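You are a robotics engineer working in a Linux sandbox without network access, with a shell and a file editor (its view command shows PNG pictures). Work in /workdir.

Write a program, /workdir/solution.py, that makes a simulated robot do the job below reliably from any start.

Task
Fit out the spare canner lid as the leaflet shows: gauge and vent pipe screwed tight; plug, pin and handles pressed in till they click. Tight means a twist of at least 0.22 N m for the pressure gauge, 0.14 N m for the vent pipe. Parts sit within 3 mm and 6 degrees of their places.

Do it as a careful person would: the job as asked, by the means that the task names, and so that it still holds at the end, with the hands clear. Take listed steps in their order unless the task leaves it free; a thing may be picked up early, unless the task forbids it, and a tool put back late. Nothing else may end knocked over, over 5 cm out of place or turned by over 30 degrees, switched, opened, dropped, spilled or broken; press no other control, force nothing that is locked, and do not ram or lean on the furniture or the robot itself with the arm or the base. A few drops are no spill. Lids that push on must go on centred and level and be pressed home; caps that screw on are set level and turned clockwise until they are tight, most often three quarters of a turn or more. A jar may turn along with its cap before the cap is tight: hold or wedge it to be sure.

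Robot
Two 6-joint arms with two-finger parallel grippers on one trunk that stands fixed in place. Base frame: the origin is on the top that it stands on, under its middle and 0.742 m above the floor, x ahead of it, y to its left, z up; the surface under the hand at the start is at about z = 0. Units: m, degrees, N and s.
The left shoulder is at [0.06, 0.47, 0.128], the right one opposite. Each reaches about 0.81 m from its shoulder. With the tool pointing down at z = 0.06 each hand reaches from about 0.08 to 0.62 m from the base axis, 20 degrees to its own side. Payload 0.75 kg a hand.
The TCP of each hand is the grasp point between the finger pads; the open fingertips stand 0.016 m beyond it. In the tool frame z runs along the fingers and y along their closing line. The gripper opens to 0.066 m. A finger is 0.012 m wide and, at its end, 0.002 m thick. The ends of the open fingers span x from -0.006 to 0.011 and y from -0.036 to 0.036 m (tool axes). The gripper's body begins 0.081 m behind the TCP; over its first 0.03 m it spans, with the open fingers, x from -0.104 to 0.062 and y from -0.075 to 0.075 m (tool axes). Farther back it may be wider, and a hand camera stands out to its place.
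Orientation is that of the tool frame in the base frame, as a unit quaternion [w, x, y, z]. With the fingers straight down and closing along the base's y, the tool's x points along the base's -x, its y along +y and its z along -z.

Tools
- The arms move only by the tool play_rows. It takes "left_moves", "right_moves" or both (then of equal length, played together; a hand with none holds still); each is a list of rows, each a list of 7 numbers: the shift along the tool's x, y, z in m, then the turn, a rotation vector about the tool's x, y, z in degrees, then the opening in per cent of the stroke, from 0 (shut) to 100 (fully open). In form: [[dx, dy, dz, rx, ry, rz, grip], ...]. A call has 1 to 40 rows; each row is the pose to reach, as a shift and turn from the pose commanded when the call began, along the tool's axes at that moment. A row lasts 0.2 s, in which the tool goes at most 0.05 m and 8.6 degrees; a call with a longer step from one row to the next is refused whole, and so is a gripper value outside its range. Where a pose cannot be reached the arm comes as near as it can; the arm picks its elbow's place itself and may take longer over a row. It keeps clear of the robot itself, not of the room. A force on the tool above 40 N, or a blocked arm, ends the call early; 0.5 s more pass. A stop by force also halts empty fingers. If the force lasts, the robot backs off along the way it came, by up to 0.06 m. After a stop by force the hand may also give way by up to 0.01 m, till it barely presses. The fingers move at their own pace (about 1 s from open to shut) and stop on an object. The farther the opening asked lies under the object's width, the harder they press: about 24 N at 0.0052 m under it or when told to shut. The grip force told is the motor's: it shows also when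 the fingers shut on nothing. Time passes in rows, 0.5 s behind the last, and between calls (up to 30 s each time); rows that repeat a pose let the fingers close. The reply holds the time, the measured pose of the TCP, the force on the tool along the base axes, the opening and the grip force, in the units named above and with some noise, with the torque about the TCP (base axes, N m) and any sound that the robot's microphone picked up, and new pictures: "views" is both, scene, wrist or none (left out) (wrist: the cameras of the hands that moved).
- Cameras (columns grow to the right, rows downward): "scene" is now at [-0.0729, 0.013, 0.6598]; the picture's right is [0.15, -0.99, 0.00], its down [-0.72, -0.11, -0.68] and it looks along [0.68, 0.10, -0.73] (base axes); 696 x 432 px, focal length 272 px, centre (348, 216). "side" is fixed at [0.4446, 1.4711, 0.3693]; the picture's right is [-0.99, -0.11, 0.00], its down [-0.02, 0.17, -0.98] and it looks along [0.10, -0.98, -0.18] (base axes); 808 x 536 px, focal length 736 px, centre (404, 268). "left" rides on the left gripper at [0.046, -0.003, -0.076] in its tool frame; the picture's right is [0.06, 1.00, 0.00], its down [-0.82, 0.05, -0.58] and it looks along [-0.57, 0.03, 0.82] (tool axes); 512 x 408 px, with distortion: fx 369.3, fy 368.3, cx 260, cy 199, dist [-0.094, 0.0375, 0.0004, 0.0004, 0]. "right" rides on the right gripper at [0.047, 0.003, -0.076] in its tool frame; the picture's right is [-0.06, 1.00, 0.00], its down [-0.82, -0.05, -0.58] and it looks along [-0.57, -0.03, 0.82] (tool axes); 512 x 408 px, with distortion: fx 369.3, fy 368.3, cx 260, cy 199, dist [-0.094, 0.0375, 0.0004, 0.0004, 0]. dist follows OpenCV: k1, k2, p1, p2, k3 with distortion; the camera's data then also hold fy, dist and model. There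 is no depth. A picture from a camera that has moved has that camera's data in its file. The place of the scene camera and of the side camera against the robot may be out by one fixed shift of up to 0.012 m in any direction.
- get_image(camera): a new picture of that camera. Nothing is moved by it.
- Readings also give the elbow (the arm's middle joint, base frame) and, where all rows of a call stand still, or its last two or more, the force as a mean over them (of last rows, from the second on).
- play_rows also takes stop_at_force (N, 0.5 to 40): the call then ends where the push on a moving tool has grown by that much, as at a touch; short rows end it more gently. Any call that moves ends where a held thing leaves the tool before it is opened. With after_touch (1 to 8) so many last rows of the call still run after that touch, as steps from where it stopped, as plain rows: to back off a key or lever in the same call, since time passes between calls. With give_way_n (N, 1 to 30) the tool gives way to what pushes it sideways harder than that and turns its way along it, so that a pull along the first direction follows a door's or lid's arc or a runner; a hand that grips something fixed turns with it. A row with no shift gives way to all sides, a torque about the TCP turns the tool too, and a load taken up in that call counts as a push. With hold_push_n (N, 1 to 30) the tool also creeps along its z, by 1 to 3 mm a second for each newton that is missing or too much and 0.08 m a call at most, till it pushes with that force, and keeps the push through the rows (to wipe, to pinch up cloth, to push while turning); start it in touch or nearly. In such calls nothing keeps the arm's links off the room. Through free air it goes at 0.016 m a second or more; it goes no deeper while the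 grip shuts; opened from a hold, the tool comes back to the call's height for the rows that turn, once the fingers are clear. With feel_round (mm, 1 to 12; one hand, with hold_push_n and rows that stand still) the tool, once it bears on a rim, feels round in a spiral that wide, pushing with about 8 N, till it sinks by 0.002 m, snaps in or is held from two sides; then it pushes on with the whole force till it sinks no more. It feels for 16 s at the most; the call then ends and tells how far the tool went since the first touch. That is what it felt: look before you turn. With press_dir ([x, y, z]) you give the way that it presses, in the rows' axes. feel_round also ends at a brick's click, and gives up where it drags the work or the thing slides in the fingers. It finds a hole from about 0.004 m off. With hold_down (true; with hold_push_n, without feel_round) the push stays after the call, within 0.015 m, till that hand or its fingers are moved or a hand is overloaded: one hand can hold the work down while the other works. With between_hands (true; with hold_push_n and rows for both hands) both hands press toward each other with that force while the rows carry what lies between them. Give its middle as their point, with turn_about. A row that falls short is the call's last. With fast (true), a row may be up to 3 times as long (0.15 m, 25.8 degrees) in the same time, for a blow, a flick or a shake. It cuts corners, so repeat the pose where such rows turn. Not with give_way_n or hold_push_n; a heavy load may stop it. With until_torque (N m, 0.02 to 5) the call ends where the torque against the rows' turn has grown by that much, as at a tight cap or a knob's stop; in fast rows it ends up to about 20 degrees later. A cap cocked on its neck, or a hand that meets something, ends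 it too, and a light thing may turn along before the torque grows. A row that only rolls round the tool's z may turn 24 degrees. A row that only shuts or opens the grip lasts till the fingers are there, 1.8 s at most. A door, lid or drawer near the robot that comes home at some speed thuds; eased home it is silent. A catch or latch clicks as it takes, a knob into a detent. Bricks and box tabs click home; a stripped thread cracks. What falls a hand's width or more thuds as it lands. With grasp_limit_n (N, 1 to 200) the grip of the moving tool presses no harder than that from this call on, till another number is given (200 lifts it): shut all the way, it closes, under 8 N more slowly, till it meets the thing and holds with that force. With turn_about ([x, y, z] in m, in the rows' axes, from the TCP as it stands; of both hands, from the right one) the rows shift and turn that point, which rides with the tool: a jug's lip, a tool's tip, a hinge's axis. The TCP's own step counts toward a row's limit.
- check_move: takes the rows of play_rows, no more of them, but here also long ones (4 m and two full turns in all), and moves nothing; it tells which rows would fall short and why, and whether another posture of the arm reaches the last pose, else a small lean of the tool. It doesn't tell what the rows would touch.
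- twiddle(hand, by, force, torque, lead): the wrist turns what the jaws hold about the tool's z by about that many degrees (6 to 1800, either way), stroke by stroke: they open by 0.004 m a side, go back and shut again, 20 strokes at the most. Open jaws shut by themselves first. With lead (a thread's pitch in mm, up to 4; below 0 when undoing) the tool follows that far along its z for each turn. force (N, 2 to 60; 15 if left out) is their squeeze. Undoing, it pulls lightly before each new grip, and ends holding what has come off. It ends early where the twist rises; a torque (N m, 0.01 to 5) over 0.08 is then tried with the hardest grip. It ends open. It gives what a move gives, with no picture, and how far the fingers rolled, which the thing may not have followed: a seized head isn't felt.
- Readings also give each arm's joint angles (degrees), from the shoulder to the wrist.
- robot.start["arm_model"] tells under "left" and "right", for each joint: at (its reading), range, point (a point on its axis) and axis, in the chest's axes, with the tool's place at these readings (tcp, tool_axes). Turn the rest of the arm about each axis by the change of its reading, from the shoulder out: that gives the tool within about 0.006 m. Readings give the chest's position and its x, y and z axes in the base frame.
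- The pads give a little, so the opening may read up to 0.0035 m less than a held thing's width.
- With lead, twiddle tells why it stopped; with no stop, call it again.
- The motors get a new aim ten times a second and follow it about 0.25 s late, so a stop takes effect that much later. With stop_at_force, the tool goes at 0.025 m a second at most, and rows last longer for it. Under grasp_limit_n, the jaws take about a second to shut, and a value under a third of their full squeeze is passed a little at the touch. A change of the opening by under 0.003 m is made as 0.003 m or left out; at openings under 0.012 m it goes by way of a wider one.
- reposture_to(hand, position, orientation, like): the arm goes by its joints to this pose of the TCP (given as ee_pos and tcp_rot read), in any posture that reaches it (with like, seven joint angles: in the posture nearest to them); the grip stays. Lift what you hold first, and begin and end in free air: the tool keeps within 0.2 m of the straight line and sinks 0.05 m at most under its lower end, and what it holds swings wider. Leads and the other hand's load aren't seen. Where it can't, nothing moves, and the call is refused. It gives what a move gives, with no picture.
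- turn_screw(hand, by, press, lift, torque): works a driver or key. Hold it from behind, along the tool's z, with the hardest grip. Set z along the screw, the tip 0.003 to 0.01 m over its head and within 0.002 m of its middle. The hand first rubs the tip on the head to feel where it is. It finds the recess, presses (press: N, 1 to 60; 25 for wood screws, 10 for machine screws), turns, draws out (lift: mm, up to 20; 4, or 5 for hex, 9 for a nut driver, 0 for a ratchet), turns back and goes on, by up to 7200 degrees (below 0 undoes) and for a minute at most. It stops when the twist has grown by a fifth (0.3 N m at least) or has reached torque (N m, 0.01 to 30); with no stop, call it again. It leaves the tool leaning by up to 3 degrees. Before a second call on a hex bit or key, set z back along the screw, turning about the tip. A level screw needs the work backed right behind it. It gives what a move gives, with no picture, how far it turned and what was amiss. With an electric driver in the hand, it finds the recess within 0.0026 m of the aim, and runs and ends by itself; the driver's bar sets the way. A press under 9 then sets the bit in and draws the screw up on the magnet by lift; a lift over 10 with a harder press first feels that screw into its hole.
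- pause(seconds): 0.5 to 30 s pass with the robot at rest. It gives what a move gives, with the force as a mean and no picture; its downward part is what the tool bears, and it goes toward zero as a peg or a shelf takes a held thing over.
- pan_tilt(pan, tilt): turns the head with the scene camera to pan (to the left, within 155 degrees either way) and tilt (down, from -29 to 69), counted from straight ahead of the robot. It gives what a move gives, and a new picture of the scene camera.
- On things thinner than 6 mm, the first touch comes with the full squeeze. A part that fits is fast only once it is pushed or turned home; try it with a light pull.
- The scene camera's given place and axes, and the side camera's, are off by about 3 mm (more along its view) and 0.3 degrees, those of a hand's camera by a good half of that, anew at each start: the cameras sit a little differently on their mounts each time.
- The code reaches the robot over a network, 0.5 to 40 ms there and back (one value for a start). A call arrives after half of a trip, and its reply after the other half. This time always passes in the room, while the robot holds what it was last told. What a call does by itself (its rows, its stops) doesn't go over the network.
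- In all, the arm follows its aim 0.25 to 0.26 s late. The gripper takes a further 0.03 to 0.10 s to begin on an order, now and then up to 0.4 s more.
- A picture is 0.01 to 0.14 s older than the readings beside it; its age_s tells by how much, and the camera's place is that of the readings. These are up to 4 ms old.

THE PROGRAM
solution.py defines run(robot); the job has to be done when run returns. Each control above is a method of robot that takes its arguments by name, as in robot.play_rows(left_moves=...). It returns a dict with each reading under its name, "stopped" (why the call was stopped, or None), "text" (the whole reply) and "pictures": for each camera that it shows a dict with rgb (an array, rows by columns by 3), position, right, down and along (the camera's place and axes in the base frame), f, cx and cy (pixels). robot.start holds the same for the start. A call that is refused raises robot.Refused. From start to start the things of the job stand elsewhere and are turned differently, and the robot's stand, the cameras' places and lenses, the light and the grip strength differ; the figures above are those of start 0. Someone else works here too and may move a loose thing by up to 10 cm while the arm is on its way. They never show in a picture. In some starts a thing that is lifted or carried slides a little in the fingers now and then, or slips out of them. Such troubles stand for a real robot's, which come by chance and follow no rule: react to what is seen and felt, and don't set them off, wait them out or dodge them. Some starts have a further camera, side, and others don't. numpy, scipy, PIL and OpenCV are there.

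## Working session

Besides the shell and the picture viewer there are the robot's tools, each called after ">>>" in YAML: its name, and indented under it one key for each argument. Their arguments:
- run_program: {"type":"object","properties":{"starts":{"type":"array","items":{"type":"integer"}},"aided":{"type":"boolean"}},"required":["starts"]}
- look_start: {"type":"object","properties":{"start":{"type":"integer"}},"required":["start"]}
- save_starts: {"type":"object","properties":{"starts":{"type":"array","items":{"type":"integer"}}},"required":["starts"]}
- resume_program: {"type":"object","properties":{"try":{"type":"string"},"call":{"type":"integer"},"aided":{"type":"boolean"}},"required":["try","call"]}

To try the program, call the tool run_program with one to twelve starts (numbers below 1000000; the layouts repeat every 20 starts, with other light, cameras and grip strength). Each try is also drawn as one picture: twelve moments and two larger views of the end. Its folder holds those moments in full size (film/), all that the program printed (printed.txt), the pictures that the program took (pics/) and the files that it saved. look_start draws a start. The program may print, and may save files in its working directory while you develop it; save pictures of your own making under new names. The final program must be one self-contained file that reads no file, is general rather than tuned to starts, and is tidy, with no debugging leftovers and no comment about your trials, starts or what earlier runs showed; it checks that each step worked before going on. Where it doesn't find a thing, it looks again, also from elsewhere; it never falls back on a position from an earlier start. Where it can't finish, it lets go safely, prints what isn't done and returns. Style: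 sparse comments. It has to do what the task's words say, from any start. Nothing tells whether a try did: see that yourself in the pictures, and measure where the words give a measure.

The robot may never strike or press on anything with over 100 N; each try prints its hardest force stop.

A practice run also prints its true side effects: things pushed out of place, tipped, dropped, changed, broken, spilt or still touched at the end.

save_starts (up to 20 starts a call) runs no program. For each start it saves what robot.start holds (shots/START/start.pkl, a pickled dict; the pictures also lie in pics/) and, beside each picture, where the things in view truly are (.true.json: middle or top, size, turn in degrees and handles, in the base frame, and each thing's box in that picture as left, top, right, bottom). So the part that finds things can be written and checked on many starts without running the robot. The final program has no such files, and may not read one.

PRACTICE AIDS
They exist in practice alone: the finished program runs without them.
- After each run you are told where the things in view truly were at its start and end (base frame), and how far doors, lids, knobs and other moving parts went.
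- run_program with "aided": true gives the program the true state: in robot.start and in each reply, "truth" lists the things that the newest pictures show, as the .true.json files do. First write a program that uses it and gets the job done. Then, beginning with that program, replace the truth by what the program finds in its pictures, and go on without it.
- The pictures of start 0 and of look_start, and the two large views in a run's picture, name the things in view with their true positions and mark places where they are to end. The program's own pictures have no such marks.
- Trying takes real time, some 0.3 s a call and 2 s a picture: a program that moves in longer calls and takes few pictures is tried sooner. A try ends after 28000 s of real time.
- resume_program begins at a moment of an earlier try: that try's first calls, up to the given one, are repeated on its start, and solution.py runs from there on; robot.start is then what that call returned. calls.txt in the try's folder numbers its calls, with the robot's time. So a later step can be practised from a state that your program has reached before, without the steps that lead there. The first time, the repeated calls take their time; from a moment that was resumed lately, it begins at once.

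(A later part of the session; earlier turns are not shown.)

```bash
cd /workdir; sed -n 420,669p src/f_job.py; cat src/z_run.py
```

```text
        fits = [fitted(reach, depth=depth) for reach in (4, 8, 16) for depth in (0.1, 1)]
        if max(fits, key=by_cost)[0] < 0.6:
            fits += [fitted(12, pitch=pitch) for pitch in (-24, -12, 12, 24)]
            fits += [fitted(12, x, z) for x, z in itertools.product((-5, 0, 5), repeat=2)]
        fit = max(fits, key=by_cost)[1]
        note('guess', held=held, frame=grasp.frame, squared=grasp.squared)  #D
        part.in_hand = inv(arm.tool()) @ (fit.T if fit.quality > 0.25 else guess) @ inv(grasp.frame)
        note_view('held', view, T=arm.tool() @ part.in_hand, kind=part.kind.name)  #D
        say('held', fit.quality, fit.count, inv(guess) @ fit.T, arm.gap * 1e3, truth_of(arm, part, arm.tool() @ part.in_hand))  #D
        return view

    def hover(self, part, places):
        """Bring a held part over the handiest of the places; returns that place and the view of it."""
        arm = self.arms[part.side]
        for _ in range(4):
            grasp = copy.copy(part.grasp)
            grasp.T = inv(part.in_hand)
            place = Planner(self, arm, part).best_place(places, grasp, held=True)[1]
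            if place is None:
                break
            self.go(arm, arm.joints(shift(Z * (part.kind.entry + 0.02)) @ place @ grasp.T, margin=0), part)
            view = self.check_hold(part)
            change = untwist(grasp.T @ part.in_hand)
            if norm(change[:3]) < 4 * MM and norm(change[3:]) < rad(5):
                return place, view
        raise Trouble('it sits badly in the fingers')

    def lower(self, part, target, gate):
        """Let a held part down, lined up exactly as it passes the gate; tells if it got through."""
        arm, entry, tip = self.arms[part.side], part.kind.entry, part.in_hand[:3, 3]

        def at(height):
            return shift(Z * height) @ target @ inv(part.in_hand)

        def height():
            return (arm.tool() @ part.in_hand - target)[2, 3]

        stages = [(entry + 4 * MM, 0.8)]
        if gate:
            stages += [(gate + 4 * MM, 0.6), (gate + 1.5 * MM, 0.45)][int(gate >= entry):]
        for h, within in stages:
            arm.slide(at(h), step=0.004)
            arm.settle(at(h), tip, within=(within, within, 0.9), tries=8)
            say('  settled', inv(target) @ arm.tool() @ part.in_hand)  #D
        for h in np.linspace(h, -3 * MM if gate else -1.5 * MM, 2 + int(h / 0.003))[1:]:
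            arm.slide(at(h), step=0.002, touching=True)
            say('  to', h * 1e3, inv(target) @ arm.tool() @ part.in_hand)  #D
            if height() < 0.8 * MM or height() - h > (4.5 if abs(height() - gate) < 2.5 * MM else 7) * MM:
                break
        arm.relax()
        through = max(3 * MM, gate - 6 * MM if not part.kind.finish else 0) if gate else 6 * MM
        if height() > through and gate and part.kind not in (WASHER, RING):
            arm.feel()
            say('  felt', inv(target) @ arm.tool() @ part.in_hand)  #D
        return height() < through

    def line_up(self, part, view, target):
        """The target as this hand's camera sees it now, or None if the lid has moved."""
        assembly = placed(LID, self.lid) + [solid for other in self.parts if other.done for solid in other.solids()]
        held = placed(part.kind.shape, view.arm.tool() @ part.in_hand)
        fit = Fit(assembly, np.eye(4), [view], spread(0.5, 0.15), others=held)
        aside = (apply(fit.T, target[:3, 3]) - target[:3, 3]) * [1, 1, 0]
        say('aside', fit.quality, fit.count, aside * 1e3)  #D
        if fit.quality > 0.4 and fit.count > 60:
            return shift(aside) @ target
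        before = self.seat(part)
        if not self.track_lid([view]):
            self.find_lid(view.arm, part)
            return None
        return target if norm((self.seat(part) - before)[:3, 3]) < 2 * MM else None

    def put(self, part, places):
        """Set a held part down in one of the places, or without any, on its seat."""
        arm, kind = self.arms[part.side], part.kind
        gate = 0 if places else kind.entry
        if gate and kind is RING:
            gate = (self.weight.T - self.seats(part)[0])[2, 3] + WEIGHT_SHOULDER
        for attempt in range(5):
            target, view = self.hover(part, places or self.seats(part))
            if gate:
                target = self.line_up(part, view, target)
                if target is None:
                    continue
                target = shift(apply(spin(Z, 100 * attempt), X) * 1.2 * MM * (attempt > 1)) @ target
            if self.lower(part, target, gate):
                part.T, part.in_hand, part.placed = arm.tool() @ part.in_hand, None, not places
                return self.withdraw(arm, part.grasp.opening)
            arm.slide(shift(Z * (kind.entry + 0.02)) @ target @ inv(part.in_hand), step=0.004)
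        raise Trouble('it does not go on')

    def withdraw(self, arm, opening):
        arm.fingers(opening)
        for way in (-arm.tool()[:3, 2], Z):
            with contextlib.suppress(*self.faults):
                return arm.slide(shift(way * 0.04) @ arm.tool(), step=0.006)

    def put_back(self, part):
        """Take a held part back to where it came from, or else let it down where it is."""
        arm = self.arms[part.side]
        was, now = (apply(T, part.kind.hull)[:, 2].min() for T in (part.taken_from, part.taken_at @ part.in_hand))
        back = shift(Z * max(was - now, 0)) @ part.taken_at
        try:
            if norm((arm.tool() - back)[:2, 3]) > 0.01:
                arm.slide(shift(Z * 0.02) @ arm.tool(), step=0.005)
                self.go(arm, arm.joints(shift(Z * 0.035) @ back, margin=0), part)
            arm.slide(shift(Z * MM) @ back, step=0.003)
        except self.faults:
            for _ in range(3 * arm.holds()):
                arm.push(2)
        arm.relax()
        part.T = arm.tool() @ part.in_hand

    def recover(self, part):
        """After a mishap: put back what the hand still holds, let go and back off."""
        arm = self.arms[part.side]
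        arm.relax()
        if part.in_hand is not None and arm.holds():
            self.put_back(part)
        elif part.in_hand is not None:
            part.falls = list(self.on_ground(apply(arm.tool() @ part.in_hand, [part.kind.middle])))
        part.in_hand = None
        if arm.holds() or Planner(self, arm).room([arm.tool()], STROKE) < 0.02:
            self.withdraw(arm, min(arm.gap + 12 * MM, STROKE) if arm.holds() else arm.opening)

    def press(self, part):
        """Press a part home with both fingertips side by side, harder and harder until it clicks."""
        arm, gap = self.use_nearer(part), 7 * MM
        planner, top = Planner(self, arm, part), apply(part.T, 2 * part.kind.middle)
        tools = [shift(top) @ facing(yaw) @ shift(-FINGERTIP) for yaw in range(0, 360, 20)]
        costs = [(planner.strain([T, shift(Z * 0.03) @ T]), T) for T in tools if planner.room([T], gap) > 4 * MM]
        at = min((option for option in costs if option[0] is not None), key=by_cost, default=(0, None))[1]
        if at is None:
            raise Trouble('no room to press it')
        arm.fingers(gap)
        self.go(arm, arm.joints(shift(Z * 0.03) @ at))
        arm.slide(shift(Z * 3 * MM) @ at, step=0.006)
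        arm.settle(shift(Z * 3 * MM) @ at, FINGERTIP, within=(0.7, 0.7, 1.2), tries=8)
        say('  over', inv(at) @ arm.tool(), arm.force, arm.gap * 1e3)  #D
        arm.slide(at, step=0.001, touching=True)
        say('  touch', inv(at) @ arm.tool(), arm.force, arm.gap * 1e3)  #D
        for force in range(4, 60, 4):
            stopped = arm.bear(force, FINGERTIP)
            say('  push', force, inv(at) @ arm.tool(), arm.force)  #D
            if stopped or self.clicks() > part.clicks or arm.force[2] > 31:
                break
        arm.relax()
        self.withdraw(arm, gap)
        if self.clicks() == part.clicks:
            raise Trouble('it does not click')

    def screw(self, part):
        """Turn a part that stands on its stud until it is tight, and see that it went down."""
        arm = self.use_nearer(part)
        part.T = self.on_seat(part)
        wrench = Wrench(self, arm, part)
        back = (GAUGE_HEADING + THREAD_LEAD_IN - yaw_of(inv(self.lid) @ part.T)) % 180
        if part.kind is GAUGE:
            wrench.start(back if back < 25 else 0)
        wrench.tighten()
        self.withdraw(arm, part.grasp.opening)
        if not (self.examine(part, part.middle()) and self.seated(part, drop=0)):
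            raise Trouble('it is not screwed down')

    def seats(self, part):
        """Where the part may be let go on the lid."""
        headings = (0, 180) if part.kind is HANDLE else range(0, 360, 15)
        if part.kind is GAUGE and part.turned_right:
            headings = [GAUGE_HEADING]
        return [shift(Z * part.kind.drop) @ self.seat(part) @ spin(Z, a) for a in headings]

    def move(self, part):
        """Take the part to its seat, or else to where it can be grasped better."""
        for side, cramped in itertools.product((part.side, self.other(self.arms[part.side]).side), (False, True)):
            planner = Planner(self, self.use(side), part, cramped)
            for part.turned_right in (True, False) if part.kind is GAUGE and len(part.tried) < 7 else (False,):
                grasp, places = planner.plan(self.seats(part))
                if grasp:
                    part.side = side
                    self.pick(part, grasp)
                    return self.put(part, places)
        part.duds, part.T, part.placed = [part.middle()], None, False
        raise Trouble('no way to grasp it')

    def fit_out(self, part):
        """Look at the part and do what it needs next, until it is fitted."""
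        trouble = None
        for _ in range(16):
            try:
                if trouble:
                    self.recover(part)
                    trouble = None
                self.find(part)
                if self.seated(part):
                    part.placed = True
                    if part.kind.finish:
                        getattr(self, part.kind.finish)(part)
                    part.done, part.views = True, []
                    return
                self.move(part)
            except self.faults as fault:
                trouble = fault
                print(f'The {part.kind.name} needs another go: {fault}.')
                say('TROUBLE', part.kind.name, fault)  #D
        if trouble:
            self.recover(part)
        raise Lost(f'could not fit the {part.kind.name}: {trouble or "it does not stay in its place"}')

    def inspect(self):
        """Look over the finished lid; a part that seems out of place is looked at closely."""
        for side in self.arms:
            arm = self.use(side)
            views = self.look_round(arm, np.array([0, 0.09 * arm.sign, 0.06]), 0.08)
            self.track_lid(views)
            for part in self.parts:
                if part.kind not in (WASHER, VENT) and (part.seat[1, 3] > 0) == (side == 'left'):
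                    fit = self.recognise(part, views, part.middle(), [part.T])
                    moved = norm(apply(fit.T, part.kind.middle) - part.middle())
                    say('inspect', part.kind.name, fit.quality, fit.count, inv(self.seat(part)) @ fit.T)  #D
                    if fit.quality < 0.35 or moved > 3 * MM:
                        part.done = self.examine(part, part.middle()) and self.seated(part)

    def run(self):
        for arm in self.arms.values():
            arm.swing(arm.parking)
        for arm in self.arms.values():
            self.calibrate(arm)
        self.find_leaflet()
        for _ in range(3):
            for part in self.parts:
                if not part.done:
                    mark(self, 'before %d' % self.parts.index(part))  #D
                    self.fit_out(part)
            mark(self, 'before 10')  #D
            self.inspect()
            if all(part.done for part in self.parts):
                return

    def stand_clear(self):
        """Put down whatever is held and take both hands away from the work."""
        for part in self.parts:
            if part.in_hand is not None:
                with contextlib.suppress(*self.faults):
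                    self.recover(part)
        for arm, attempt in itertools.product(self.arms.values(), range(3)):
            with contextlib.suppress(*self.faults):
                if arm.holds() or attempt and np.abs(arm.q - arm.parking).max() > rad(4):
                    arm.relax()
                    self.withdraw(arm, min(arm.gap + 12 * MM, STROKE))
                self.park(arm)


def run(robot):
    robot = Counting(robot); seed_lid(robot)  #D
    job = Job(robot)
    try:
        job.run()
    except Exception as fault:
        print('Stopped:', fault)
    finally:
        job.stand_clear()
        save_log(job.arms, robot.start)  #D
    missing = [part.kind.name for part in job.parts if not part.done]
    print('Not done: ' + ', '.join(missing) if missing else 'The lid is fitted out.')
```

```bash
cd /workdir; cat src/b_shapes.py; cat src/e_plan.py
```

```text
# ---------------------------------------------------------------- shapes

class Solid:
    """A box, or a cylinder along its own z that may have a bore; edges may be rounded off."""

    def __init__(self, T, half, cylinder, bore=0.0, fillet=0.0, drawn=(0, 1, 2)):
        self.T, self.back, self.half = T, inv(T), np.array(half, float)
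        self.cylinder, self.bore, self.fillet, self.drawn = cylinder, bore, fillet, drawn

    def moved(self, T):
        return Solid(T @ self.T, self.half, self.cylinder, self.bore, self.fillet, self.drawn)

    def edges(self, eye, step):
        """Points and tangents of the sharp edges, and of the contours that the eye sees."""
        h, eye, found = self.half, apply(self.back, eye), []

        def add(points, tangents, first, second, fillet):
            tangents = np.broadcast_to(tangents, points.shape)
            if fillet:
                out = unit(np.cross(tangents, eye - points))
                a, b = (out * first).sum(1), (out * second).sum(1)
                points = points + fillet * (out * np.sign(a + b)[:, None] - first - second)
                points, tangents = points[a * b > 0], tangents[a * b > 0]
            found.append((points, tangents))

        def line(centre, axis):
            n = max(1, round(2 * h[axis] / step))
            return centre + np.outer((np.arange(n) + 0.5) / n * 2 - 1, np.eye(3)[axis] * (h - self.fillet))

        if self.cylinder:
            for r in filter(None, (h[0], self.bore)):
                n = max(8, round(2 * np.pi * r / step))
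                a = (np.arange(n) + 0.5) * 2 * np.pi / n
                out = np.c_[np.cos(a), np.sin(a), np.zeros(n)]
                for end in (-Z, Z):
                    add(r * out + end * h, out[:, [1, 0, 2]] * [-1, 1, 0], out, end, self.fillet * (r == h[0]))
            if norm(eye[:2]) > h[0]:
                for a in np.arctan2(eye[1], eye[0]) + np.arccos(h[0] / norm(eye[:2])) * np.array([-1, 1]):
                    add(line(h * [np.cos(a), np.sin(a), 0], 2), Z, X, Y, 0)
        else:
            for axis, u, v in itertools.product(self.drawn, (-1, 1), (-1, 1)):
                along, first, second = np.roll(np.diag([1.0, u, v]), axis, 1)
                add(line((first + second) * h, axis), along, first, second, self.fillet)
        points, tangents = map(np.vstack, zip(*found))
        return apply(self.T, points), tangents @ self.T[:3, :3].T

    def crossing(self, points, eye):
        """Where the line from each point (0) to the eye (1) enters the solid, and if it does."""
        skin = 0.15 * MM + 0.3 * self.fillet
        p, h = apply(self.back, points), self.half - skin
        d = apply(self.back, eye) - p + 1e-12

        def in_circle(r):
            a, b = (d[:, :2] ** 2).sum(1), (p[:, :2] * d[:, :2]).sum(1)
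            root = np.sqrt(np.maximum(b * b - a * ((p[:, :2] ** 2).sum(1) - r * r), 0))
            return (-b - root) / a, (-b + root) / a

        lo, hi = (-h * np.sign(d) - p) / d, (h * np.sign(d) - p) / d
        if self.cylinder:
            lo[:, :2], hi[:, :2] = (t[:, None] for t in in_circle(h[0]))
        lo, hi = lo.max(1), hi.min(1)
        if self.bore:
            start, end = in_circle(self.bore + skin)
            hi = np.where((start < hi) & (hi < end), start, hi)
        return hi, lo < hi

    def distance(self, points):
        p = np.abs(apply(self.back, points))
        if self.cylinder:
            d = np.stack([np.hypot(p[..., 0], p[..., 1]), p[..., 2]], -1) - self.half[1:]
        else:
            d = p - self.half
        return norm(np.maximum(d, 0), axis=-1) + np.minimum(d.max(-1), 0)


def disc(r, z0, z1, x=0, y=0, bore=0, fillet=0, drawn=(2,)):
    half = np.array([r, r, (z1 - z0) / 2]) * MM
    return Solid(shift(np.array([x, y, (z0 + z1) / 2]) * MM), half, True, bore * MM, fillet * MM, drawn)


def block(hx, hy, z0, z1, x=0, y=0, fillet=0, drawn=(0, 1, 2)):
    half = np.array([hx, hy, (z1 - z0) / 2]) * MM
    return Solid(shift(np.array([x, y, (z0 + z1) / 2]) * MM), half, False, 0, fillet * MM, drawn)


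def placed(shape, T):
    return [solid.moved(T) for solid in shape]


def covered(shape, points, eye):
    hidden = np.zeros(len(points), bool)
    for solid in shape:
        at, hit = solid.crossing(points, eye)
        hidden |= hit & (at > 0)
    return hidden


def nearest(shape, points):
    return np.min([solid.distance(points) for solid in shape], 0)


def lifted(points, shape):
    """The points, each raised onto the top of whatever part of the shape lies over it."""
    rise = [np.where(hit, at, 0) for at, hit in (solid.crossing(points, 100 * Z) for solid in shape)]
    return points + np.outer(100 * np.max(rise, 0, initial=0), Z)


def outline(shape, eye, step):
    """The edges of a shape that the eye sees: points, tangents, and which lie on its silhouette."""
    points, tangents = map(np.vstack, zip(*(s.edges(eye, step) for s in shape if s.drawn)))
    hidden, inner = np.zeros((2, len(points)), bool)
    for solid in shape:
        at, hit = solid.crossing(points, eye)
        hidden |= hit & (at > 0)
        inner |= hit
    return points[~hidden], tangents[~hidden], ~inner[~hidden]


def hull(shape, step):
    """Points along all edges and round sides of a shape."""
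    sharp = [Solid(s.T, s.half, s.cylinder) for s in shape]
    return np.vstack([s.edges(apply(s.T, rot(Z * a) @ X), step)[0]
                      for s in sharp for a in ((0, 1.05, 2.1) if s.cylinder else (0,))])


def clearance(points, margins, shape):
    """How far the points stay clear of the table and of a shape, beyond their margins."""
    least = (points[..., 2] - margins).min()
    low, high = points.reshape(-1, 3).min(0), points.reshape(-1, 3).max(0)
    for solid in shape:
        centre, extent = solid.T[:3, 3], np.abs(solid.T[:3, :3]) @ solid.half
        if norm(np.maximum(np.maximum(low - centre, centre - high) - extent, 0)) - np.max(margins) <= max(least, 0):
            least = min(least, (solid.distance(points) - margins).min())
    return least


LID = [disc(135, 12, 26), disc(14, 53, 56.4), disc(4.2, 56.4, 71),
       disc(13, 53, 55.3, y=72), disc(3, 55.3, 65.5, y=72),
       disc(12, 53, 61.6, y=-72, bore=5.4), disc(9, 53, 61.6, x=-72, bore=3.9)]
for sign in (1, -1):
    LID += [block(29, 28, 21, 28.2, y=148 * sign), block(19.6, 2.7, 28.2, 40.2, y=160.4 * sign)]
LID += [disc(132 - 6.5 * k, 13, 31 + 5.45 * k, drawn=()) for k in range(5)]
BOARD = [block(160, 360, 0, 12, x=10)]
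HOLDERS = [block(30, 3, 12, 20, x=25, y=y + aside) for y in (235, 320) for aside in (-12.5, 12.5)]
HOLDERS += [disc(11, 12, 20, 30, -240), disc(10, 12, 20, 30, -310), disc(4.2, 12, 22, 100, -240),
            disc(9, 12, 20, 100, -310), disc(4.2, 20, 32, 100, -310), disc(3.2, 12, 20, 110, 235)]
LEAFLET = [block(1.5, 210, 0, 304, x=1.5).moved(shift((0.19, 0.22, 0.002)) @ spin(Y, 30))]


def behind_leaflet(ahead, aside):
    """The room that the leaflet's stand takes up, with so many mm to spare."""
    return [block(80, 210 + aside, 0, 310, x=80).moved(shift((0.19 - ahead * MM, 0.22, 0)) @ spin(Y, 30)),
            block(100, 210 + aside, 0, 10, x=292 - ahead, y=220)]


# ---------------------------------------------------------------- parts

class Kind:
    """A sort of part. Its origin is the middle of its underside, and z points up once it is fitted.

    It is let go at `drop` over its seat, and has to be brought in from `entry` over that (mm).
    A grip is a point, a turn (y is the closing line) and a width; paint tests a pixel's colour.
    """

    def __init__(self, name, shape, grips, rests, entry, drop, finish=None, torque=0.0, turns=None,
                 paint=lambda red, yellow, light: True):
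        self.name, self.shape, self.finish, self.torque, self.paint = name, shape, finish, torque, paint
        self.entry, self.drop, self.round = entry * MM, drop * MM, turns is None
        self.hull = hull(shape, 5 * MM)
        self.middle = Z * self.hull[:, 2].max() / 2
        self.radius = norm(self.hull - self.middle, axis=1).max()
        self.grips = [(shift(np.multiply(at, MM)) @ turn, width * MM) for at, turn, width in grips]
        self.rests = [shift(-Z * ((self.hull - self.middle) @ T[2, :3]).min()) @ T @ shift(-self.middle) for T in rests]
        self.alike = [spin(Z, a) for a in range(0, 360, 15 if self.round else 180)]
        self.turns = [T[:3, :3] for T in turns or (
            spin(Z, 137.5 * i) @ spin(Y, deg(np.arccos(1 - i / 110))) for i in np.arange(0.5, 220))]


def turnings(yaws, pitches, rolls, first=(np.eye(4),)):
    return [spin(Z, a) @ spin(Y, b) @ spin(X, c) @ T for a in yaws for b in pitches for c in rolls for T in first]


LEVEL, ON_SIDE, ON_END = np.eye(4), spin(X, 90), spin(Y, 90)
WASHER = Kind('washer', [disc(13.5, 0, 4, bore=5.5)], [((0, 0, 2), LEVEL, 27), ((0, 0, 3.6), LEVEL, 27)], [LEVEL],
              entry=12.1, drop=2.5, paint=lambda red, yellow, light: (red > 0.2) & (yellow > 0.08))
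RING = Kind('ring', [disc(22.5, 0, 7, bore=14)], [((0, 0, 3.5), LEVEL, 45)], [LEVEL],
            entry=45, drop=1, paint=lambda red, yellow, light: yellow > 0.14)
VENT = Kind('vent pipe',
            [disc(13.5, 0, 13.2, bore=4), disc(13.5, 11.8, 14.5, fillet=1.3), disc(3.9, 13, 40, fillet=1.2)],
            [((0, 0, 8), LEVEL, 27), ((0, 0, 20), ON_SIDE, 40)], [LEVEL, ON_END],
            entry=6.2, drop=4, finish='screw', torque=0.14)
WEIGHT = Kind('weight', [disc(21, 0, 4.1, bore=7.3), disc(12.9, 4.1, 27.6, fillet=1.2),
                         disc(8, 25.6, 39, fillet=1), disc(10.7, 36.1, 50.2, fillet=3.2)],
              [((0, 0, 17), LEVEL, 26), ((0, 0, 25.1), ON_SIDE, 50.2)], [LEVEL, spin(Y, 101)], entry=22, drop=0)
PLUG = Kind('plug', [disc(5.3, 0, 10, fillet=2.5), disc(11, 7.2, 19, fillet=1.7)],
            [((0, 0, 14), LEVEL, 22), ((0, 0, 9.5), ON_SIDE, 19)], [LEVEL, ON_END],
            entry=6.2, drop=1, finish='press', paint=lambda red, yellow, light: yellow < -0.05)
PIN = Kind('pin', [disc(4, 0, 11, fillet=3), disc(7.45, 7.3, 25.2, fillet=1.9)],
           [((0, 0, 17), LEVEL, 15), ((0, 0, 12.6), ON_SIDE, 25.2)], [ON_END],
           entry=6.3, drop=1, finish='press', paint=lambda red, yellow, light: (red > 0.28) & (yellow < 0.1))
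HANDLE = Kind('handle', [block(45, 14.6, 0, 13.3), block(45, 15, 11.8, 22, fillet=3)],
              [((x, 0, 11), turn, width) for x in (0, -25, 25) for turn, width in ((LEVEL, 30), (ON_SIDE, 22))],
              [LEVEL, ON_END, spin(Y, -90)], entry=11, drop=1, finish='press',
              turns=turnings(range(0, 180, 10), (-26, -13, 0, 13, 26), (-16, 0, 16), (LEVEL, ON_SIDE))
              + turnings(range(0, 180, 12), [90], [0]),
              paint=lambda red, yellow, light: (light < 0.8) & (yellow < 0.12))
GAUGE = Kind('gauge', [block(10, 5.77, 0, 14.1, drawn=(1, 2)).moved(spin(Z, a)) for a in (0, 60, 120)]
             + [disc(5.9, 14.1, 23.2), disc(27.9, -11.2, 11.2, fillet=1.8).moved(shift(Z * 50 * MM) @ ON_SIDE)],
             [((0, 0, 58), LEVEL, 22.4)] + [((0, 0, 50), spin(Y, a) @ spin(Z, 90), 56) for a in (0, -30, 30, -55, 55)],
             [LEVEL, ON_SIDE, spin(X, -90)], entry=6.6, drop=4, finish='screw', torque=0.22,
             turns=turnings(range(0, 360, 12), (-14, 0, 14), (76, 90, 104))
             + turnings(range(0, 180, 12), (0, -70, 70, -92, 92), [0]))
GAUGE.alike = [LEVEL]
GAUGE_HEADING = -84  # whole turns and a few degrees later, the dial faces the lock pin
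THREAD_LEAD_IN = 16  # degrees that a loose gauge turns before its thread catches
WEIGHT_SHOULDER = 27.6 * MM
CLEAREST_FIRST = [WASHER, RING, PLUG, PIN, WEIGHT, HANDLE, GAUGE, VENT]


class Part:
    """One part: its seat on the lid, the holder where it is kept, and what is known of it so far."""

    def __init__(self, kind, side, seat, holder=None):
        self.kind, self.side, self.seat = kind, side, shift(np.multiply(seat, MM))
        self.holder = [np.multiply(holder, MM)] if holder else []
        self.T = self.in_hand = self.grasp = self.taken_at = self.taken_from = None
        self.leads, self.duds, self.falls, self.views, self.tried, self.clicks = [], [], [], [], [], 0
        self.placed = self.done = self.turned_right = False

    def middle(self):
        return apply(self.T, self.kind.middle)

    def solids(self):
        return [] if self.T is None else placed(self.kind.shape, self.T)


def tidy(kind, T):
    """The same pose of a round part, turned about its axis so that its y is level."""
    if kind in (WASHER, RING) and T[2, 2] < 0:
        T = T @ shift(2 * kind.middle) @ spin(X, 180)
    return T @ spin(Z, deg(np.arctan2(T[2, 1], T[2, 0]))) if kind.round else T


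# ---------------------------------------------------------------- planning

FINGERTIP = np.array([4, 0, 16]) * MM
SLANTS = 12, 25, 33, 40, 47, 54, 62, 75, 90, 105, 120, 130, 140, 150, 165
DEPTHS = 2.5, 4, 6, 9, 13


def hand_points(gap):
    """Points on the gripper in its tool frame, and the room that each should keep."""
    points = []
    for back in (0, 3, 6, 10, 15, 21, 28, 36, 45, 53, 61, 70):
        low, high = np.interp(back, (0, 68), (-1.1, -26)), np.interp(back, (0, 44, 61), (8.9, 17, 26))
        for x in np.linspace(low, high, 3 + back // 20):
            for y in (0.1 * max(back - 16, 0), 2 + 0.45 * min(back, 55)):
                points += [(x, sign * (y + gap / 2 / MM), 16 - back) for sign in (1, -1)]
    points += itertools.product((-20, 0, 20), np.linspace(-75, 75, 11), (-62,))
    points += itertools.product((-22, 22), np.linspace(-75, 75, 7), (-85, -111))
    points += itertools.product(np.linspace(-105, -40, 4), (-25, 0, 25), (-85, -135))
    points += itertools.product((32, 47, 62), (-22, 0, 22), (-72, -111))
    points = np.array(points) * MM
    return points, np.interp(points[:, 2], (-0.07, 0.016), (4 * MM, 0))


def limb_points(arm, q):
    chain = [arm.base @ T for T in frames(q + arm.offset)]
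    return np.vstack([np.linspace(chain[2][:3, 3], chain[4][:3, 3], 7), apply(chain[5], [(0, 0, -0.15)])])


def stand_solids(arm):
    stand = placed([disc(112, -128, -114), disc(72, -114, -55), disc(58, -55, 10)], arm.base)
    mast = [disc(55, 0, 75), disc(35, 0, 600).moved(shift((0.005, 0, 0.02)) @ spin(Y, -20))]
    return stand + placed(mast, arm.base @ inv(arm.shoulder))


def arm_solids(arm):
    chain = [arm.base @ T for T in frames(arm.q + arm.offset)]
    return [disc(60, 0, 310, x=15).moved(chain[1]), disc(50, -30, 340).moved(chain[2]),
            block(83, 75, -200, -65, x=-21).moved(chain[5]), block(25, 60, -65, 16).moved(chain[5])]


class Grasp:
    """A way to hold a part: the tool's pose in the part's frame, and what that costs."""

    def __init__(self, kind, index, azimuth, slant, depth, spare=14):
        frame, self.width = kind.grips[index]
        self.key = index, slant, depth, 0 if kind.round else azimuth
        self.upright = slant == 0 and frame[2, 2] > 0.9 and frame[0, 3] == 0
        self.pad = np.array([0 if self.upright and kind.finish == 'screw' else 3, 0, 16 - depth]) * MM
        self.frame = frame @ spin(Z, azimuth)
        self.T = self.frame @ spin(Y, 180 - slant) @ shift(-self.pad)
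        self.squared = np.array([kind is not GAUGE or self.width < 0.05, False, True])
        self.opening = min(self.width + spare * MM, STROKE)
        askew = abs(frame[2, 1]) * (kind is not HANDLE) * (1 + kind.round)
        self.cost = 2.5 / depth + 20 * abs(frame[0, 3]) + askew - 0.5 * self.upright

    def fits(self, gap):
        return -4.5 * MM < gap - self.width < 1.5 * MM


class Planner:
    """Chooses grasps, viewpoints and routes that the arm reaches and that touch nothing."""

    def __init__(self, job, arm, part=None, cramped=False):
        self.arm, self.part, self.scene = arm, part, job.scene(arm, part)
        self.spare, self.least_room = (7, -0.8 * MM) if cramped else (14, 0.8 * MM)
        self.kind, self.hands, self.grasps, self.pick_costs = part and part.kind, {}, [], {}

    def hand(self, gap):
        if gap not in self.hands:
            self.hands[gap] = hand_points(gap)
        return self.hands[gap]

    def room(self, tools, gap, extra=(), care=1):
        points, margins = self.hand(gap)
        return clearance(np.array([apply(T, points) for T in tools]), care * margins, self.scene + list(extra))

    def allowed(self, *tools, ask=True):
        """Close to its own body the robot refuses some poses."""
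        points, stand = self.hand(STROKE)[0], stand_solids(self.arm)
        return all(nearest(stand, apply(T, points)).min() > (0.055 if ask else 0.04)
                   or ask and self.arm.may_go(self.arm.joints(T, margin=-9)) for T in tools)

    def strain(self, tools, margin=4):
        """How awkward these tool poses are for the arm; None if it cannot take them one after another."""
        qs = [self.arm.joints(T, margin) for T in tools]
        if any(q is None for q in qs) or np.abs(np.diff(qs, axis=0)).max(initial=0) > 0.8:
            return None
        q = deg(qs[0])
        return ((angle(tools[0][:3, 2], -Z) / 50) ** 2 + (q[5] / 300) ** 2 + (q[3] / 150) ** 2
                + max(0, 55 - q[2]) ** 2 / 600 + max(0, 35 - q[4]) ** 2 / 400)

    def pick_poses(self, T, grasp):
        at = T @ grasp.T
        return [at, shift(Z * 0.035) @ at, at @ shift(-Z * 0.02), at @ shift(-Z * 0.045)]

    def pick_cost(self, T, grasp):
        key = T.tobytes(), grasp
        if key not in self.pick_costs:
            at, above, *back = self.pick_poses(T, grasp)
            own = placed(self.kind.shape, T)
            room = min(self.room([at], grasp.width + 2 * MM), self.room([at], grasp.opening))
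            fine = (room > self.least_room and self.room([at, *back], grasp.opening, own) > self.least_room
                    and self.room([at], grasp.width + 2 * MM, own) > -1.2 * MM
                    and clearance(limb_points(self.arm, self.arm.joints(at)), 0.05, self.scene) > 0
                    and self.allowed(at, above, back[-1], ask=T is self.part.T))
            self.pick_costs[key] = 0.8 * np.exp(-room / (2.5 * MM)) if fine else np.inf
        return self.pick_costs[key]

    def place_poses(self, T, grasp):
        at = T @ grasp.T
        return [at, shift(Z * (self.kind.entry + 0.02)) @ at, at @ shift(-Z * 0.04)]

    def best_place(self, places, grasp, held=False):
        """The cheapest place for the part in this grasp, as (cost, place); until it is held, with room to spare."""
        margin, care, needed = (1.5, 1, -1.5 * MM) if held else (4, 2, 0.5 * MM)
        options = [(self.strain(self.place_poses(T, grasp), margin), k) for k, T in enumerate(places)]
        best = np.inf, None
        for strain, k in sorted(option for option in options if option[0] is not None):
            if strain >= best[0]:
                break
            at, above, back = self.place_poses(places[k], grasp)
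            room = min(self.room([at, between(at, above, 0.5), above], grasp.width, care=care),
                       self.room([at, back], grasp.opening, care=care))
            cost = strain + 0.8 * np.exp(-max(room, needed) / (2.5 * MM))
            if room > needed and cost < best[0] and self.allowed(at, above, back):
                best = cost, places[k]
        return best

    def picks(self, T):
        """Reachable grasps of the part where it lies at T, the easiest first."""
        if not self.grasps:
            slants = [0, 180] + [sign * slant for sign in (1, -1) for slant in SLANTS]
            for index, (frame, _) in enumerate(self.kind.grips):
                azimuths = range(0, 360, 15 if self.kind.round and frame[2, 2] > 0.9 else 180)
                self.grasps += [Grasp(self.kind, index, *choice, self.spare)
                                for choice in itertools.product(azimuths, slants, DEPTHS)]
        tools = T @ np.array([grasp.T for grasp in self.grasps])
        tips = apply_all(tools, np.array([[-1, 0, 16], [9, 0, 16], [-104, 0, -81], [68, 0, -66]]) * MM)
        fair = (tools[:, 2, 2] < -0.4) & (np.abs(tools[:, 2, 1]) < 0.68) & (tips[..., 2].min(1) > 0)
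        found = []
        for grasp, tool in itertools.compress(zip(self.grasps, tools), fair):
            strain = None if self.arm.joints(tool) is None else self.strain(self.pick_poses(T, grasp))
            if strain is not None:
                again = sum(np.exp(-norm((tool - tried) * [2, 2, 2, 50]) ** 2) for tried in self.part.tried)
                found.append((strain + grasp.cost + 2 * tool[2, 1] ** 2 + again, grasp))
        return sorted(found, key=by_cost)

    def transfer(self, T, places, costs):
        """The best (cost, grasp) that takes the part from T to one of the places in one go."""
        best = np.inf, None
        for cost, grasp in self.picks(T):
            if cost >= best[0]:
                break
            if grasp.key not in costs:
                costs[grasp.key] = self.best_place(places, grasp)[0]
            if cost + costs[grasp.key] < best[0]:
                best = min(best, (cost + costs[grasp.key] + self.pick_cost(T, grasp), grasp), key=by_cost)
        return best

    def free_spots(self):
        """Roomy places on the board or on the table beside it."""
        spots = np.array([(x, y * self.arm.sign, 0)
                          for x in np.arange(-0.22, 0.145, 0.01) for y in np.arange(0.15, 0.455, 0.01)])
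        off_board = BOARD[0].distance(spots + Z * 0.006)
        spots[off_board < 0, 2] = 0.012
        inward = (BOARD[0].half - np.abs(apply(BOARD[0].back, spots)))[:, :2].min(1)
        to_rim = np.where(off_board < 0, inward + 0.01, off_board)
        room = np.minimum(to_rim, nearest([solid for solid in self.scene if solid not in BOARD], spots + Z * 0.008))
        ease = np.minimum(room, self.kind.radius + 0.025)
        ease -= 0.1 * np.abs(norm(spots - self.arm.base[:3, 3], axis=1) - 0.36)
        ease -= 0.3 * np.maximum(0.14 - nearest(stand_solids(self.arm), spots), 0)
        return [spots[k] for k in peaks(ease, spots, 0.08, 3) if room[k] > self.kind.radius + 4 * MM]

    def plan(self, seats):
        """A grasp that leads to the seats; with it, if that takes two goes, places to set the part down."""
        costs = {}
        best = *self.transfer(self.part.T, seats, costs), None
        movable = any(self.pick_cost(self.part.T, grasp) < np.inf for _, grasp in self.picks(self.part.T))
        for rest in self.kind.rests if best[0] > 3.5 and movable else ():
            yaws = [0] if self.kind.round and rest[2, 2] > 0.9 else range(0, 360, 30)
            stops = [shift(spot) @ spin(Z, yaw) @ rest for spot in self.free_spots() for yaw in yaws]
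            dead_end = 20 + 5 * (abs(rest[2, 2] - self.part.T[2, 2]) < 0.3)
            onward = [min(self.transfer(T, seats, costs)[0], dead_end) for T in stops]
            for allowed in (0.5, 1.5, 3):
                places = [T @ alike for T, cost in zip(stops, onward) if cost < min(onward) + allowed
                          for alike in self.kind.alike]
                cost, grasp = self.transfer(self.part.T, places, {})
                best = min(best, (cost + min(onward, default=0) + allowed + 1, grasp, places), key=by_cost)
                if grasp:
                    break
        say('plan', self.kind.name, best[0], best[1] and best[1].key, 'direct' if best[2] is None else 'set down %s' % fmt(best[2][0]))  #D
        return best[1:]

    def route(self, goal, load=np.zeros((0, 3))):
        """Joint positions that lead to the goal through free air."""
        arm = self.arm
        points, margins = self.hand(round(arm.gap, 3))
        points, margins = np.vstack([points, load]), np.r_[margins, np.zeros(len(load))]

        def room(qs, wanted):
            wanted = np.reshape(wanted, (-1, 1))
            return min(clearance(np.array([apply(arm.tool(q), points) for q in qs]), margins + wanted, self.scene),
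                       clearance(np.array([limb_points(arm, q) for q in qs]), 0.045 + wanted, self.scene))

        ends = [room([q], 0) - 2 * MM for q in (arm.q, goal)]

        def free(a, b):
            qs = np.linspace(a, b, 2 + int(np.abs((b - a) * [1, 1, 1, 0.6, 0.6, 0.3]).max() / rad(2.5)))
            tips = np.array([arm.tool(q)[:3, 3] for q in qs])
            wanted = [least + ample * norm(tips - arm.tool(q)[:3, 3], axis=1) / 0.07
                      for least, q in zip(ends, (arm.q, goal))]
            return room(qs, np.minimum(np.minimum(*wanted), ample)) > 0

        def ways_out(q):
            T = arm.tool(q)
            ways = [arm.joints(shift(Z * up) @ T @ shift(-Z * back), margin=1)
                    for up, back in ((0.03, 0), (0.07, 0), (0.12, 0), (0, 0.04), (0.04, 0.05), (0.1, 0.05))]
            ways += [q + rad([0, -lift, 0.35 * lift, 0, 0, 0]) for lift in (8, 16, 26, 38)]
            return [q] + [way for way in ways if way is not None and way[1] > rad(-45)
                          and np.abs(way - q).max() < 1.2 and free(q, way)]

        for ample in (0.018, 0.008) if self.allowed(arm.tool(goal)) else ():
            if free(arm.q, goal):
                return [goal]
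            ways = [[arm.q, a, b, goal] for a, b in itertools.product(ways_out(arm.q), ways_out(goal))]
            for stops in sorted(ways, key=lambda stops: np.abs(np.diff(stops, axis=0)[:, :5]).max(1).sum()):
                if free(*stops[1:3]):
                    return stops[1:]
        return None

    def viewpoints(self, point, radius):
        """Routes, each from where the arm then is, to see a point from well separated directions."""
        options, rays = [], []
        for yaw, pitch, far in itertools.product(range(0, 360, 20), (-25, -5, 15), (1, 1.25, 1.6)):
            T = self.arm.aimed_at(point, yaw, pitch, (0.15 + radius) * far)
            q, eye = self.arm.joints(T), (T @ self.arm.mount)[:3, 3]
            if q is not None and not covered(self.scene, [point + (radius + 0.01) * unit(eye - point)], eye)[0]:
                options.append((q, T, unit(eye - point), far))
        while options:
            worth = [min([60] + [angle(ray, other) for other in rays]) - 40 * far
                     - 5 * np.abs(q - self.arm.q).max() + 10 * ray[2] for q, _, ray, far in options]
            q, T, ray, _ = options.pop(int(np.argmax(worth)))
            stops = T[2, 3] > point[2] + 0.045 and self.room([T], STROKE) > 0.02 and self.route(q)
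            if stops:
                rays.append(ray)
                yield stops

    def overviews(self, spots, turn):
        """Joint positions from which, between them, the camera sees these spots from above."""
        arm, sight, options = self.arm, self.arm.sight, []
        inner = cv2.erode(sight.free.astype(np.uint8), np.ones((37, 37), np.uint8)) > 0
        for spot, yaw, pitch in itertools.product(spots[::len(spots) // 30 + 1], range(turn, 360, 60), (-22, 5)):
            T = arm.aimed_at(spot, yaw, pitch, 0.29)
            q, camera = arm.joints(T), T @ arm.mount
            if q is not None and abs(q[5]) < rad(125):
                local, rays = apply(inv(camera), spots), camera[:3, 3] - spots
                shown = sight.lookup(inner, sight.project(local)) & (local[:, 2] > 0.1) & (norm(rays, axis=1) < 0.38)
                options.append((q, T, shown & (unit(rays)[:, 2] > 0.6) & ~covered(self.scene, spots, camera[:3, 3])))
        chosen, unseen = [], np.ones(len(spots), bool)
        while options:
            q, T, shown = options.pop(int(np.argmax([(option[2] & unseen).sum() for option in options])))
            if (shown & unseen).sum() < 3:
                break
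            if self.room([T], STROKE) > 0.025 and clearance(limb_points(arm, q), 0.07, self.scene) > 0:
                chosen.append(q)
                unseen &= ~shown
        return sorted(chosen, key=lambda q: -arm.sign * q[0])
```

```bash
cd /workdir/dev; cat r162.py; echo ------; cat r1.py; echo -----; cat off.py; ls ../runs/075*; cat ../runs/075_start162/printed.txt
```

```text
from off import *
import json
RUN='/workdir/runs/075_start162/pics/'
start=pickle.load(open('/workdir/shots/162/start.pkl','rb'))
job=Job(Fake(start))
def shot(n,gap=.066):
    f=glob.glob(RUN+'%03d_*.json'%n)[0]; side=f.split('_')[-1][:-5]; arm=job.arms[side]
    p=json.load(open(f)); p['rgb']=cv2.imread(f[:-4]+'png')[...,::-1].copy()
    s=start['pictures'][side]; R0=Arm.camera_axes(s)@arm.nominal_mount[:3,:3].T
    off=R0.T@(np.array(s['position'])-start[side+'_ee_pos'])
    R=Arm.camera_axes(p)@arm.nominal_mount[:3,:3].T
    arm.q=joints_for(inv(arm.shoulder)@pose(R,p['position']-R@off)); arm.gap=gap
    return View(arm,p)
def cal():
    for side,ns in (('left',(6,9,11,15,18,20)),('right',(25,29,31,35,38,40))):
        arm=job.arms[side]
        for n in ns:
            v=shot(n)
            if not arm.sightings: arm.sight,(arm.finger_info,arm.finger_pull)=v,v.mount_from_fingers()
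            fit=locate(LID,v,*((0.02,3) if arm.sightings else (0.13,12))); print(n,fit.quality)
            if fit.quality>.42: arm.calibrate(v,fit)
    job.use=lambda s: job.arms[s]; lr=job.look_round; job.look_round=lambda *a:[shot(n) for n in (46,49,51)]; job.find_leaflet()
    pickle.dump(({s:a.errors for s,a in job.arms.items()},job.leaflet),open('/tmp/cal162.pkl','wb'))
if __name__=='__main__': cal()
else:
    e,job.leaflet=pickle.load(open('/tmp/cal162.pkl','rb'))
    for s,a in job.arms.items(): a.adopt(e[s])
    for k in (0,1): job.parts[k].T=job.seat(job.parts[k])@spin(Z,-90); job.parts[k].done=job.parts[k].placed=True
------
from r162 import *
def survey(ns,wanted,more):
    arm=job.arms['left']; views=[shot(n) for n in ns]
    xs, ys = np.arange(-0.225 - more, 0.255 + more, .004), np.arange(0.015 - more, 0.47 + more, .004)
    spots = job.on_ground(np.array([(x, y, 0) for x in xs for y in ys]))
    clear = nearest(job.leaflet + stand_solids(arm), spots) > 0.015
    spots=spots[clear & (np.hypot(*spots.T[:2]) > (0 if more else 0.145))]
    loose = [part for part in job.parts if part is wanted or part.side == 'left' and not part.placed]
    for part in loose: part.leads, part.T = part.holder if part.T is None else [part.middle()], None
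    for part in sorted(loose, key=lambda part: (CLEAREST_FIRST.index(part.kind), part is wanted)): job.sight(part, views, spots)
    return views
_r=job.recognise
def rec(part,views,spot,expected=()):
    f=_r(part,views,spot,expected)
    if part.kind in (VENT,RING): print('   rec',part.kind.name,len(views),fmt(spot*1e3),'->',fmt(apply(f.T,part.kind.middle)*1e3),'tilt %.0f q %.2f n %d'%(angle(f.T[:3,2],Z),f.quality,f.count))
    return f
job.recognise=rec
if __name__=='__main__':
    p=job.parts[2]; survey((579,581,583,586,590,592),p,0)
    vs=[shot(n) for n in (595,597,599)]; f=job.recognise(p,vs,p.leads[0])
    ims=[overlay(v,[(VENT.shape,f.T)]+[(RING.shape,r.T) for r in job.parts[4:6] if r.T is not None],1) for v in vs]
    job.look_round=lambda *a:vs; job.use=lambda s:job.arms[s]; job.examine(p,p.leads[0],.5); p.duds=[p.middle()]; p.T=None
    survey((649,651,653,655,657,660,663,666,669),p,.05)
    vs=[shot(n) for n in (672,674,676)]; f=job.recognise(p,vs,p.leads[0])
    sheet(ims+[overlay(v,[(VENT.shape,f.T)]+[(RING.shape,r.T) for r in job.parts[4:6] if r.T is not None],1) for v in vs],3)
-----
import sys,pickle,glob,time; sys.path.insert(0,'/workdir/dev')
from core import *
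np.set_printoptions(suppress=True,linewidth=220,precision=4)
class Fake:
    Refused=KeyError
    def __init__(s,start): s.start=start
def _may(a,q):
    P=apply(frames(q)[-1],hand_points(.04)[0]); return disc(100,-140,-55).distance(P).min()>.015
Arm.may_go=_may
def load(run):
    d=pickle.load(open(f'/workdir/runs/{run}/log.pkl','rb')); arms={s:Arm(Fake(d['start']),s) for s in ('left','right')}
    for s,a in arms.items(): a.adopt(d['errors'][s])
    return d,arms
def view(e,arms):
    a=arms[e['side']]; a.q=e['q']; a.gap=e['gap']; return View(a,e['pic'])
def show(x): return (np.array(x)*[1e3,1e3,1e3,57.3,57.3,57.3]).round(1)
def overlay(v,items,sc=2,crop=None,flip=True,sp=3):
    im=cv2.resize(v.rgb[...,::-1],None,fx=sc,fy=sc,interpolation=cv2.INTER_CUBIC)
    for k,(shape,T) in enumerate(items):
        _,uv,_,_,seen=v.sample(shape,T,sp)
        for u in uv[seen]: cv2.circle(im,tuple(((u+.5)*sc*8-4).round().astype(int)),5,[(0,255,0),(255,0,255),(255,255,0),(0,0,255)][k%4],-1,cv2.LINE_AA,3)
    if crop is not None:
        (u,w),h=crop; h=int(h*sc); u=int(np.clip(u,0,511)*sc); w=int(np.clip(w,0,407)*sc); im=cv2.copyMakeBorder(im,h,h,h,h,0)[w:w+2*h,u:u+2*h]
    return im[::-1,::-1].copy() if flip else im
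def sheet(ims,cols,out='/workdir/view/a.png'):
    h=max(i.shape[0] for i in ims); w=max(i.shape[1] for i in ims); rows=(len(ims)+cols-1)//cols
    M=np.zeros((rows*h,cols*w,3),np.uint8)
    for k,i in enumerate(ims): M[k//cols*h:k//cols*h+i.shape[0],k%cols*w:k%cols*w+i.shape[1]]=i
    cv2.imwrite(out,M)
def label(im,t): cv2.putText(im,t,(3,12),0,0.42,(0,255,0),1); return im
def state(run,name):
    d=pickle.load(open(f'/workdir/runs/{run}/log.pkl','rb')); job=thaw(Fake(d['start']),run,name); return d,job
def worst(pl,q,gap,load=np.zeros((0,3))):
    pts,mg=hand_points(gap); pts=np.vstack([pts,load]); mg=np.r_[mg,np.zeros(len(load))]; P=apply(pl.arm.tool(q),pts); L=limb_points(pl.arm,q)
    a=min(((s.distance(P)-mg).min(),k,(s.distance(P)-mg).argmin()) for k,s in enumerate(pl.scene)); b=min(((s.distance(L)-.045).min(),k) for k,s in enumerate(pl.scene))
    return 'hand %.1f pt %s solid %s %s | limb %.1f %s'%(a[0]*1e3,fmt(pts[a[2]]*1e3),fmt(pl.scene[a[1]].T[:3,3]*1e3),fmt(pl.scene[a[1]].half*1e3),b[0]*1e3,fmt(pl.scene[b[1]].T[:3,3]*1e3))
../runs/075_start160:
calls.txt
film
film.png
pics
printed.txt
solution.py

../runs/075_start161:
calls.txt
film
film.png
pics
printed.txt
solution.py

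../runs/075_start162:
calls.txt
film
film.png
pics
printed.txt
solution.py

../runs/075_start163:
calls.txt
film
film.png
pics
printed.txt
solution.py

../runs/075_start164:
calls.txt
film
film.png
pics
printed.txt
solution.py

../runs/075_start165:
calls.txt
film
film.png
pics
printed.txt
solution.py
The gauge is tight: the wrist reads 0.58 N m.
The vent pipe needs another go: no way to grasp it.
The vent pipe needs another go: stopped in row 2 (left hand): the force on the tool passed its limit at 40 N (the readings are from after the stop); the commanded pose is now the measured one.
The vent pipe is tight: the wrist reads 0.36 N m.
The weight needs another go: stopped in row 12 (left hand): the held thing left the tool; the commanded pose is now the measured one.
The ring needs another go: no way to grasp it.
Stopped: cannot find the ring
Not done: ring, plug, pin, handle, handle
```

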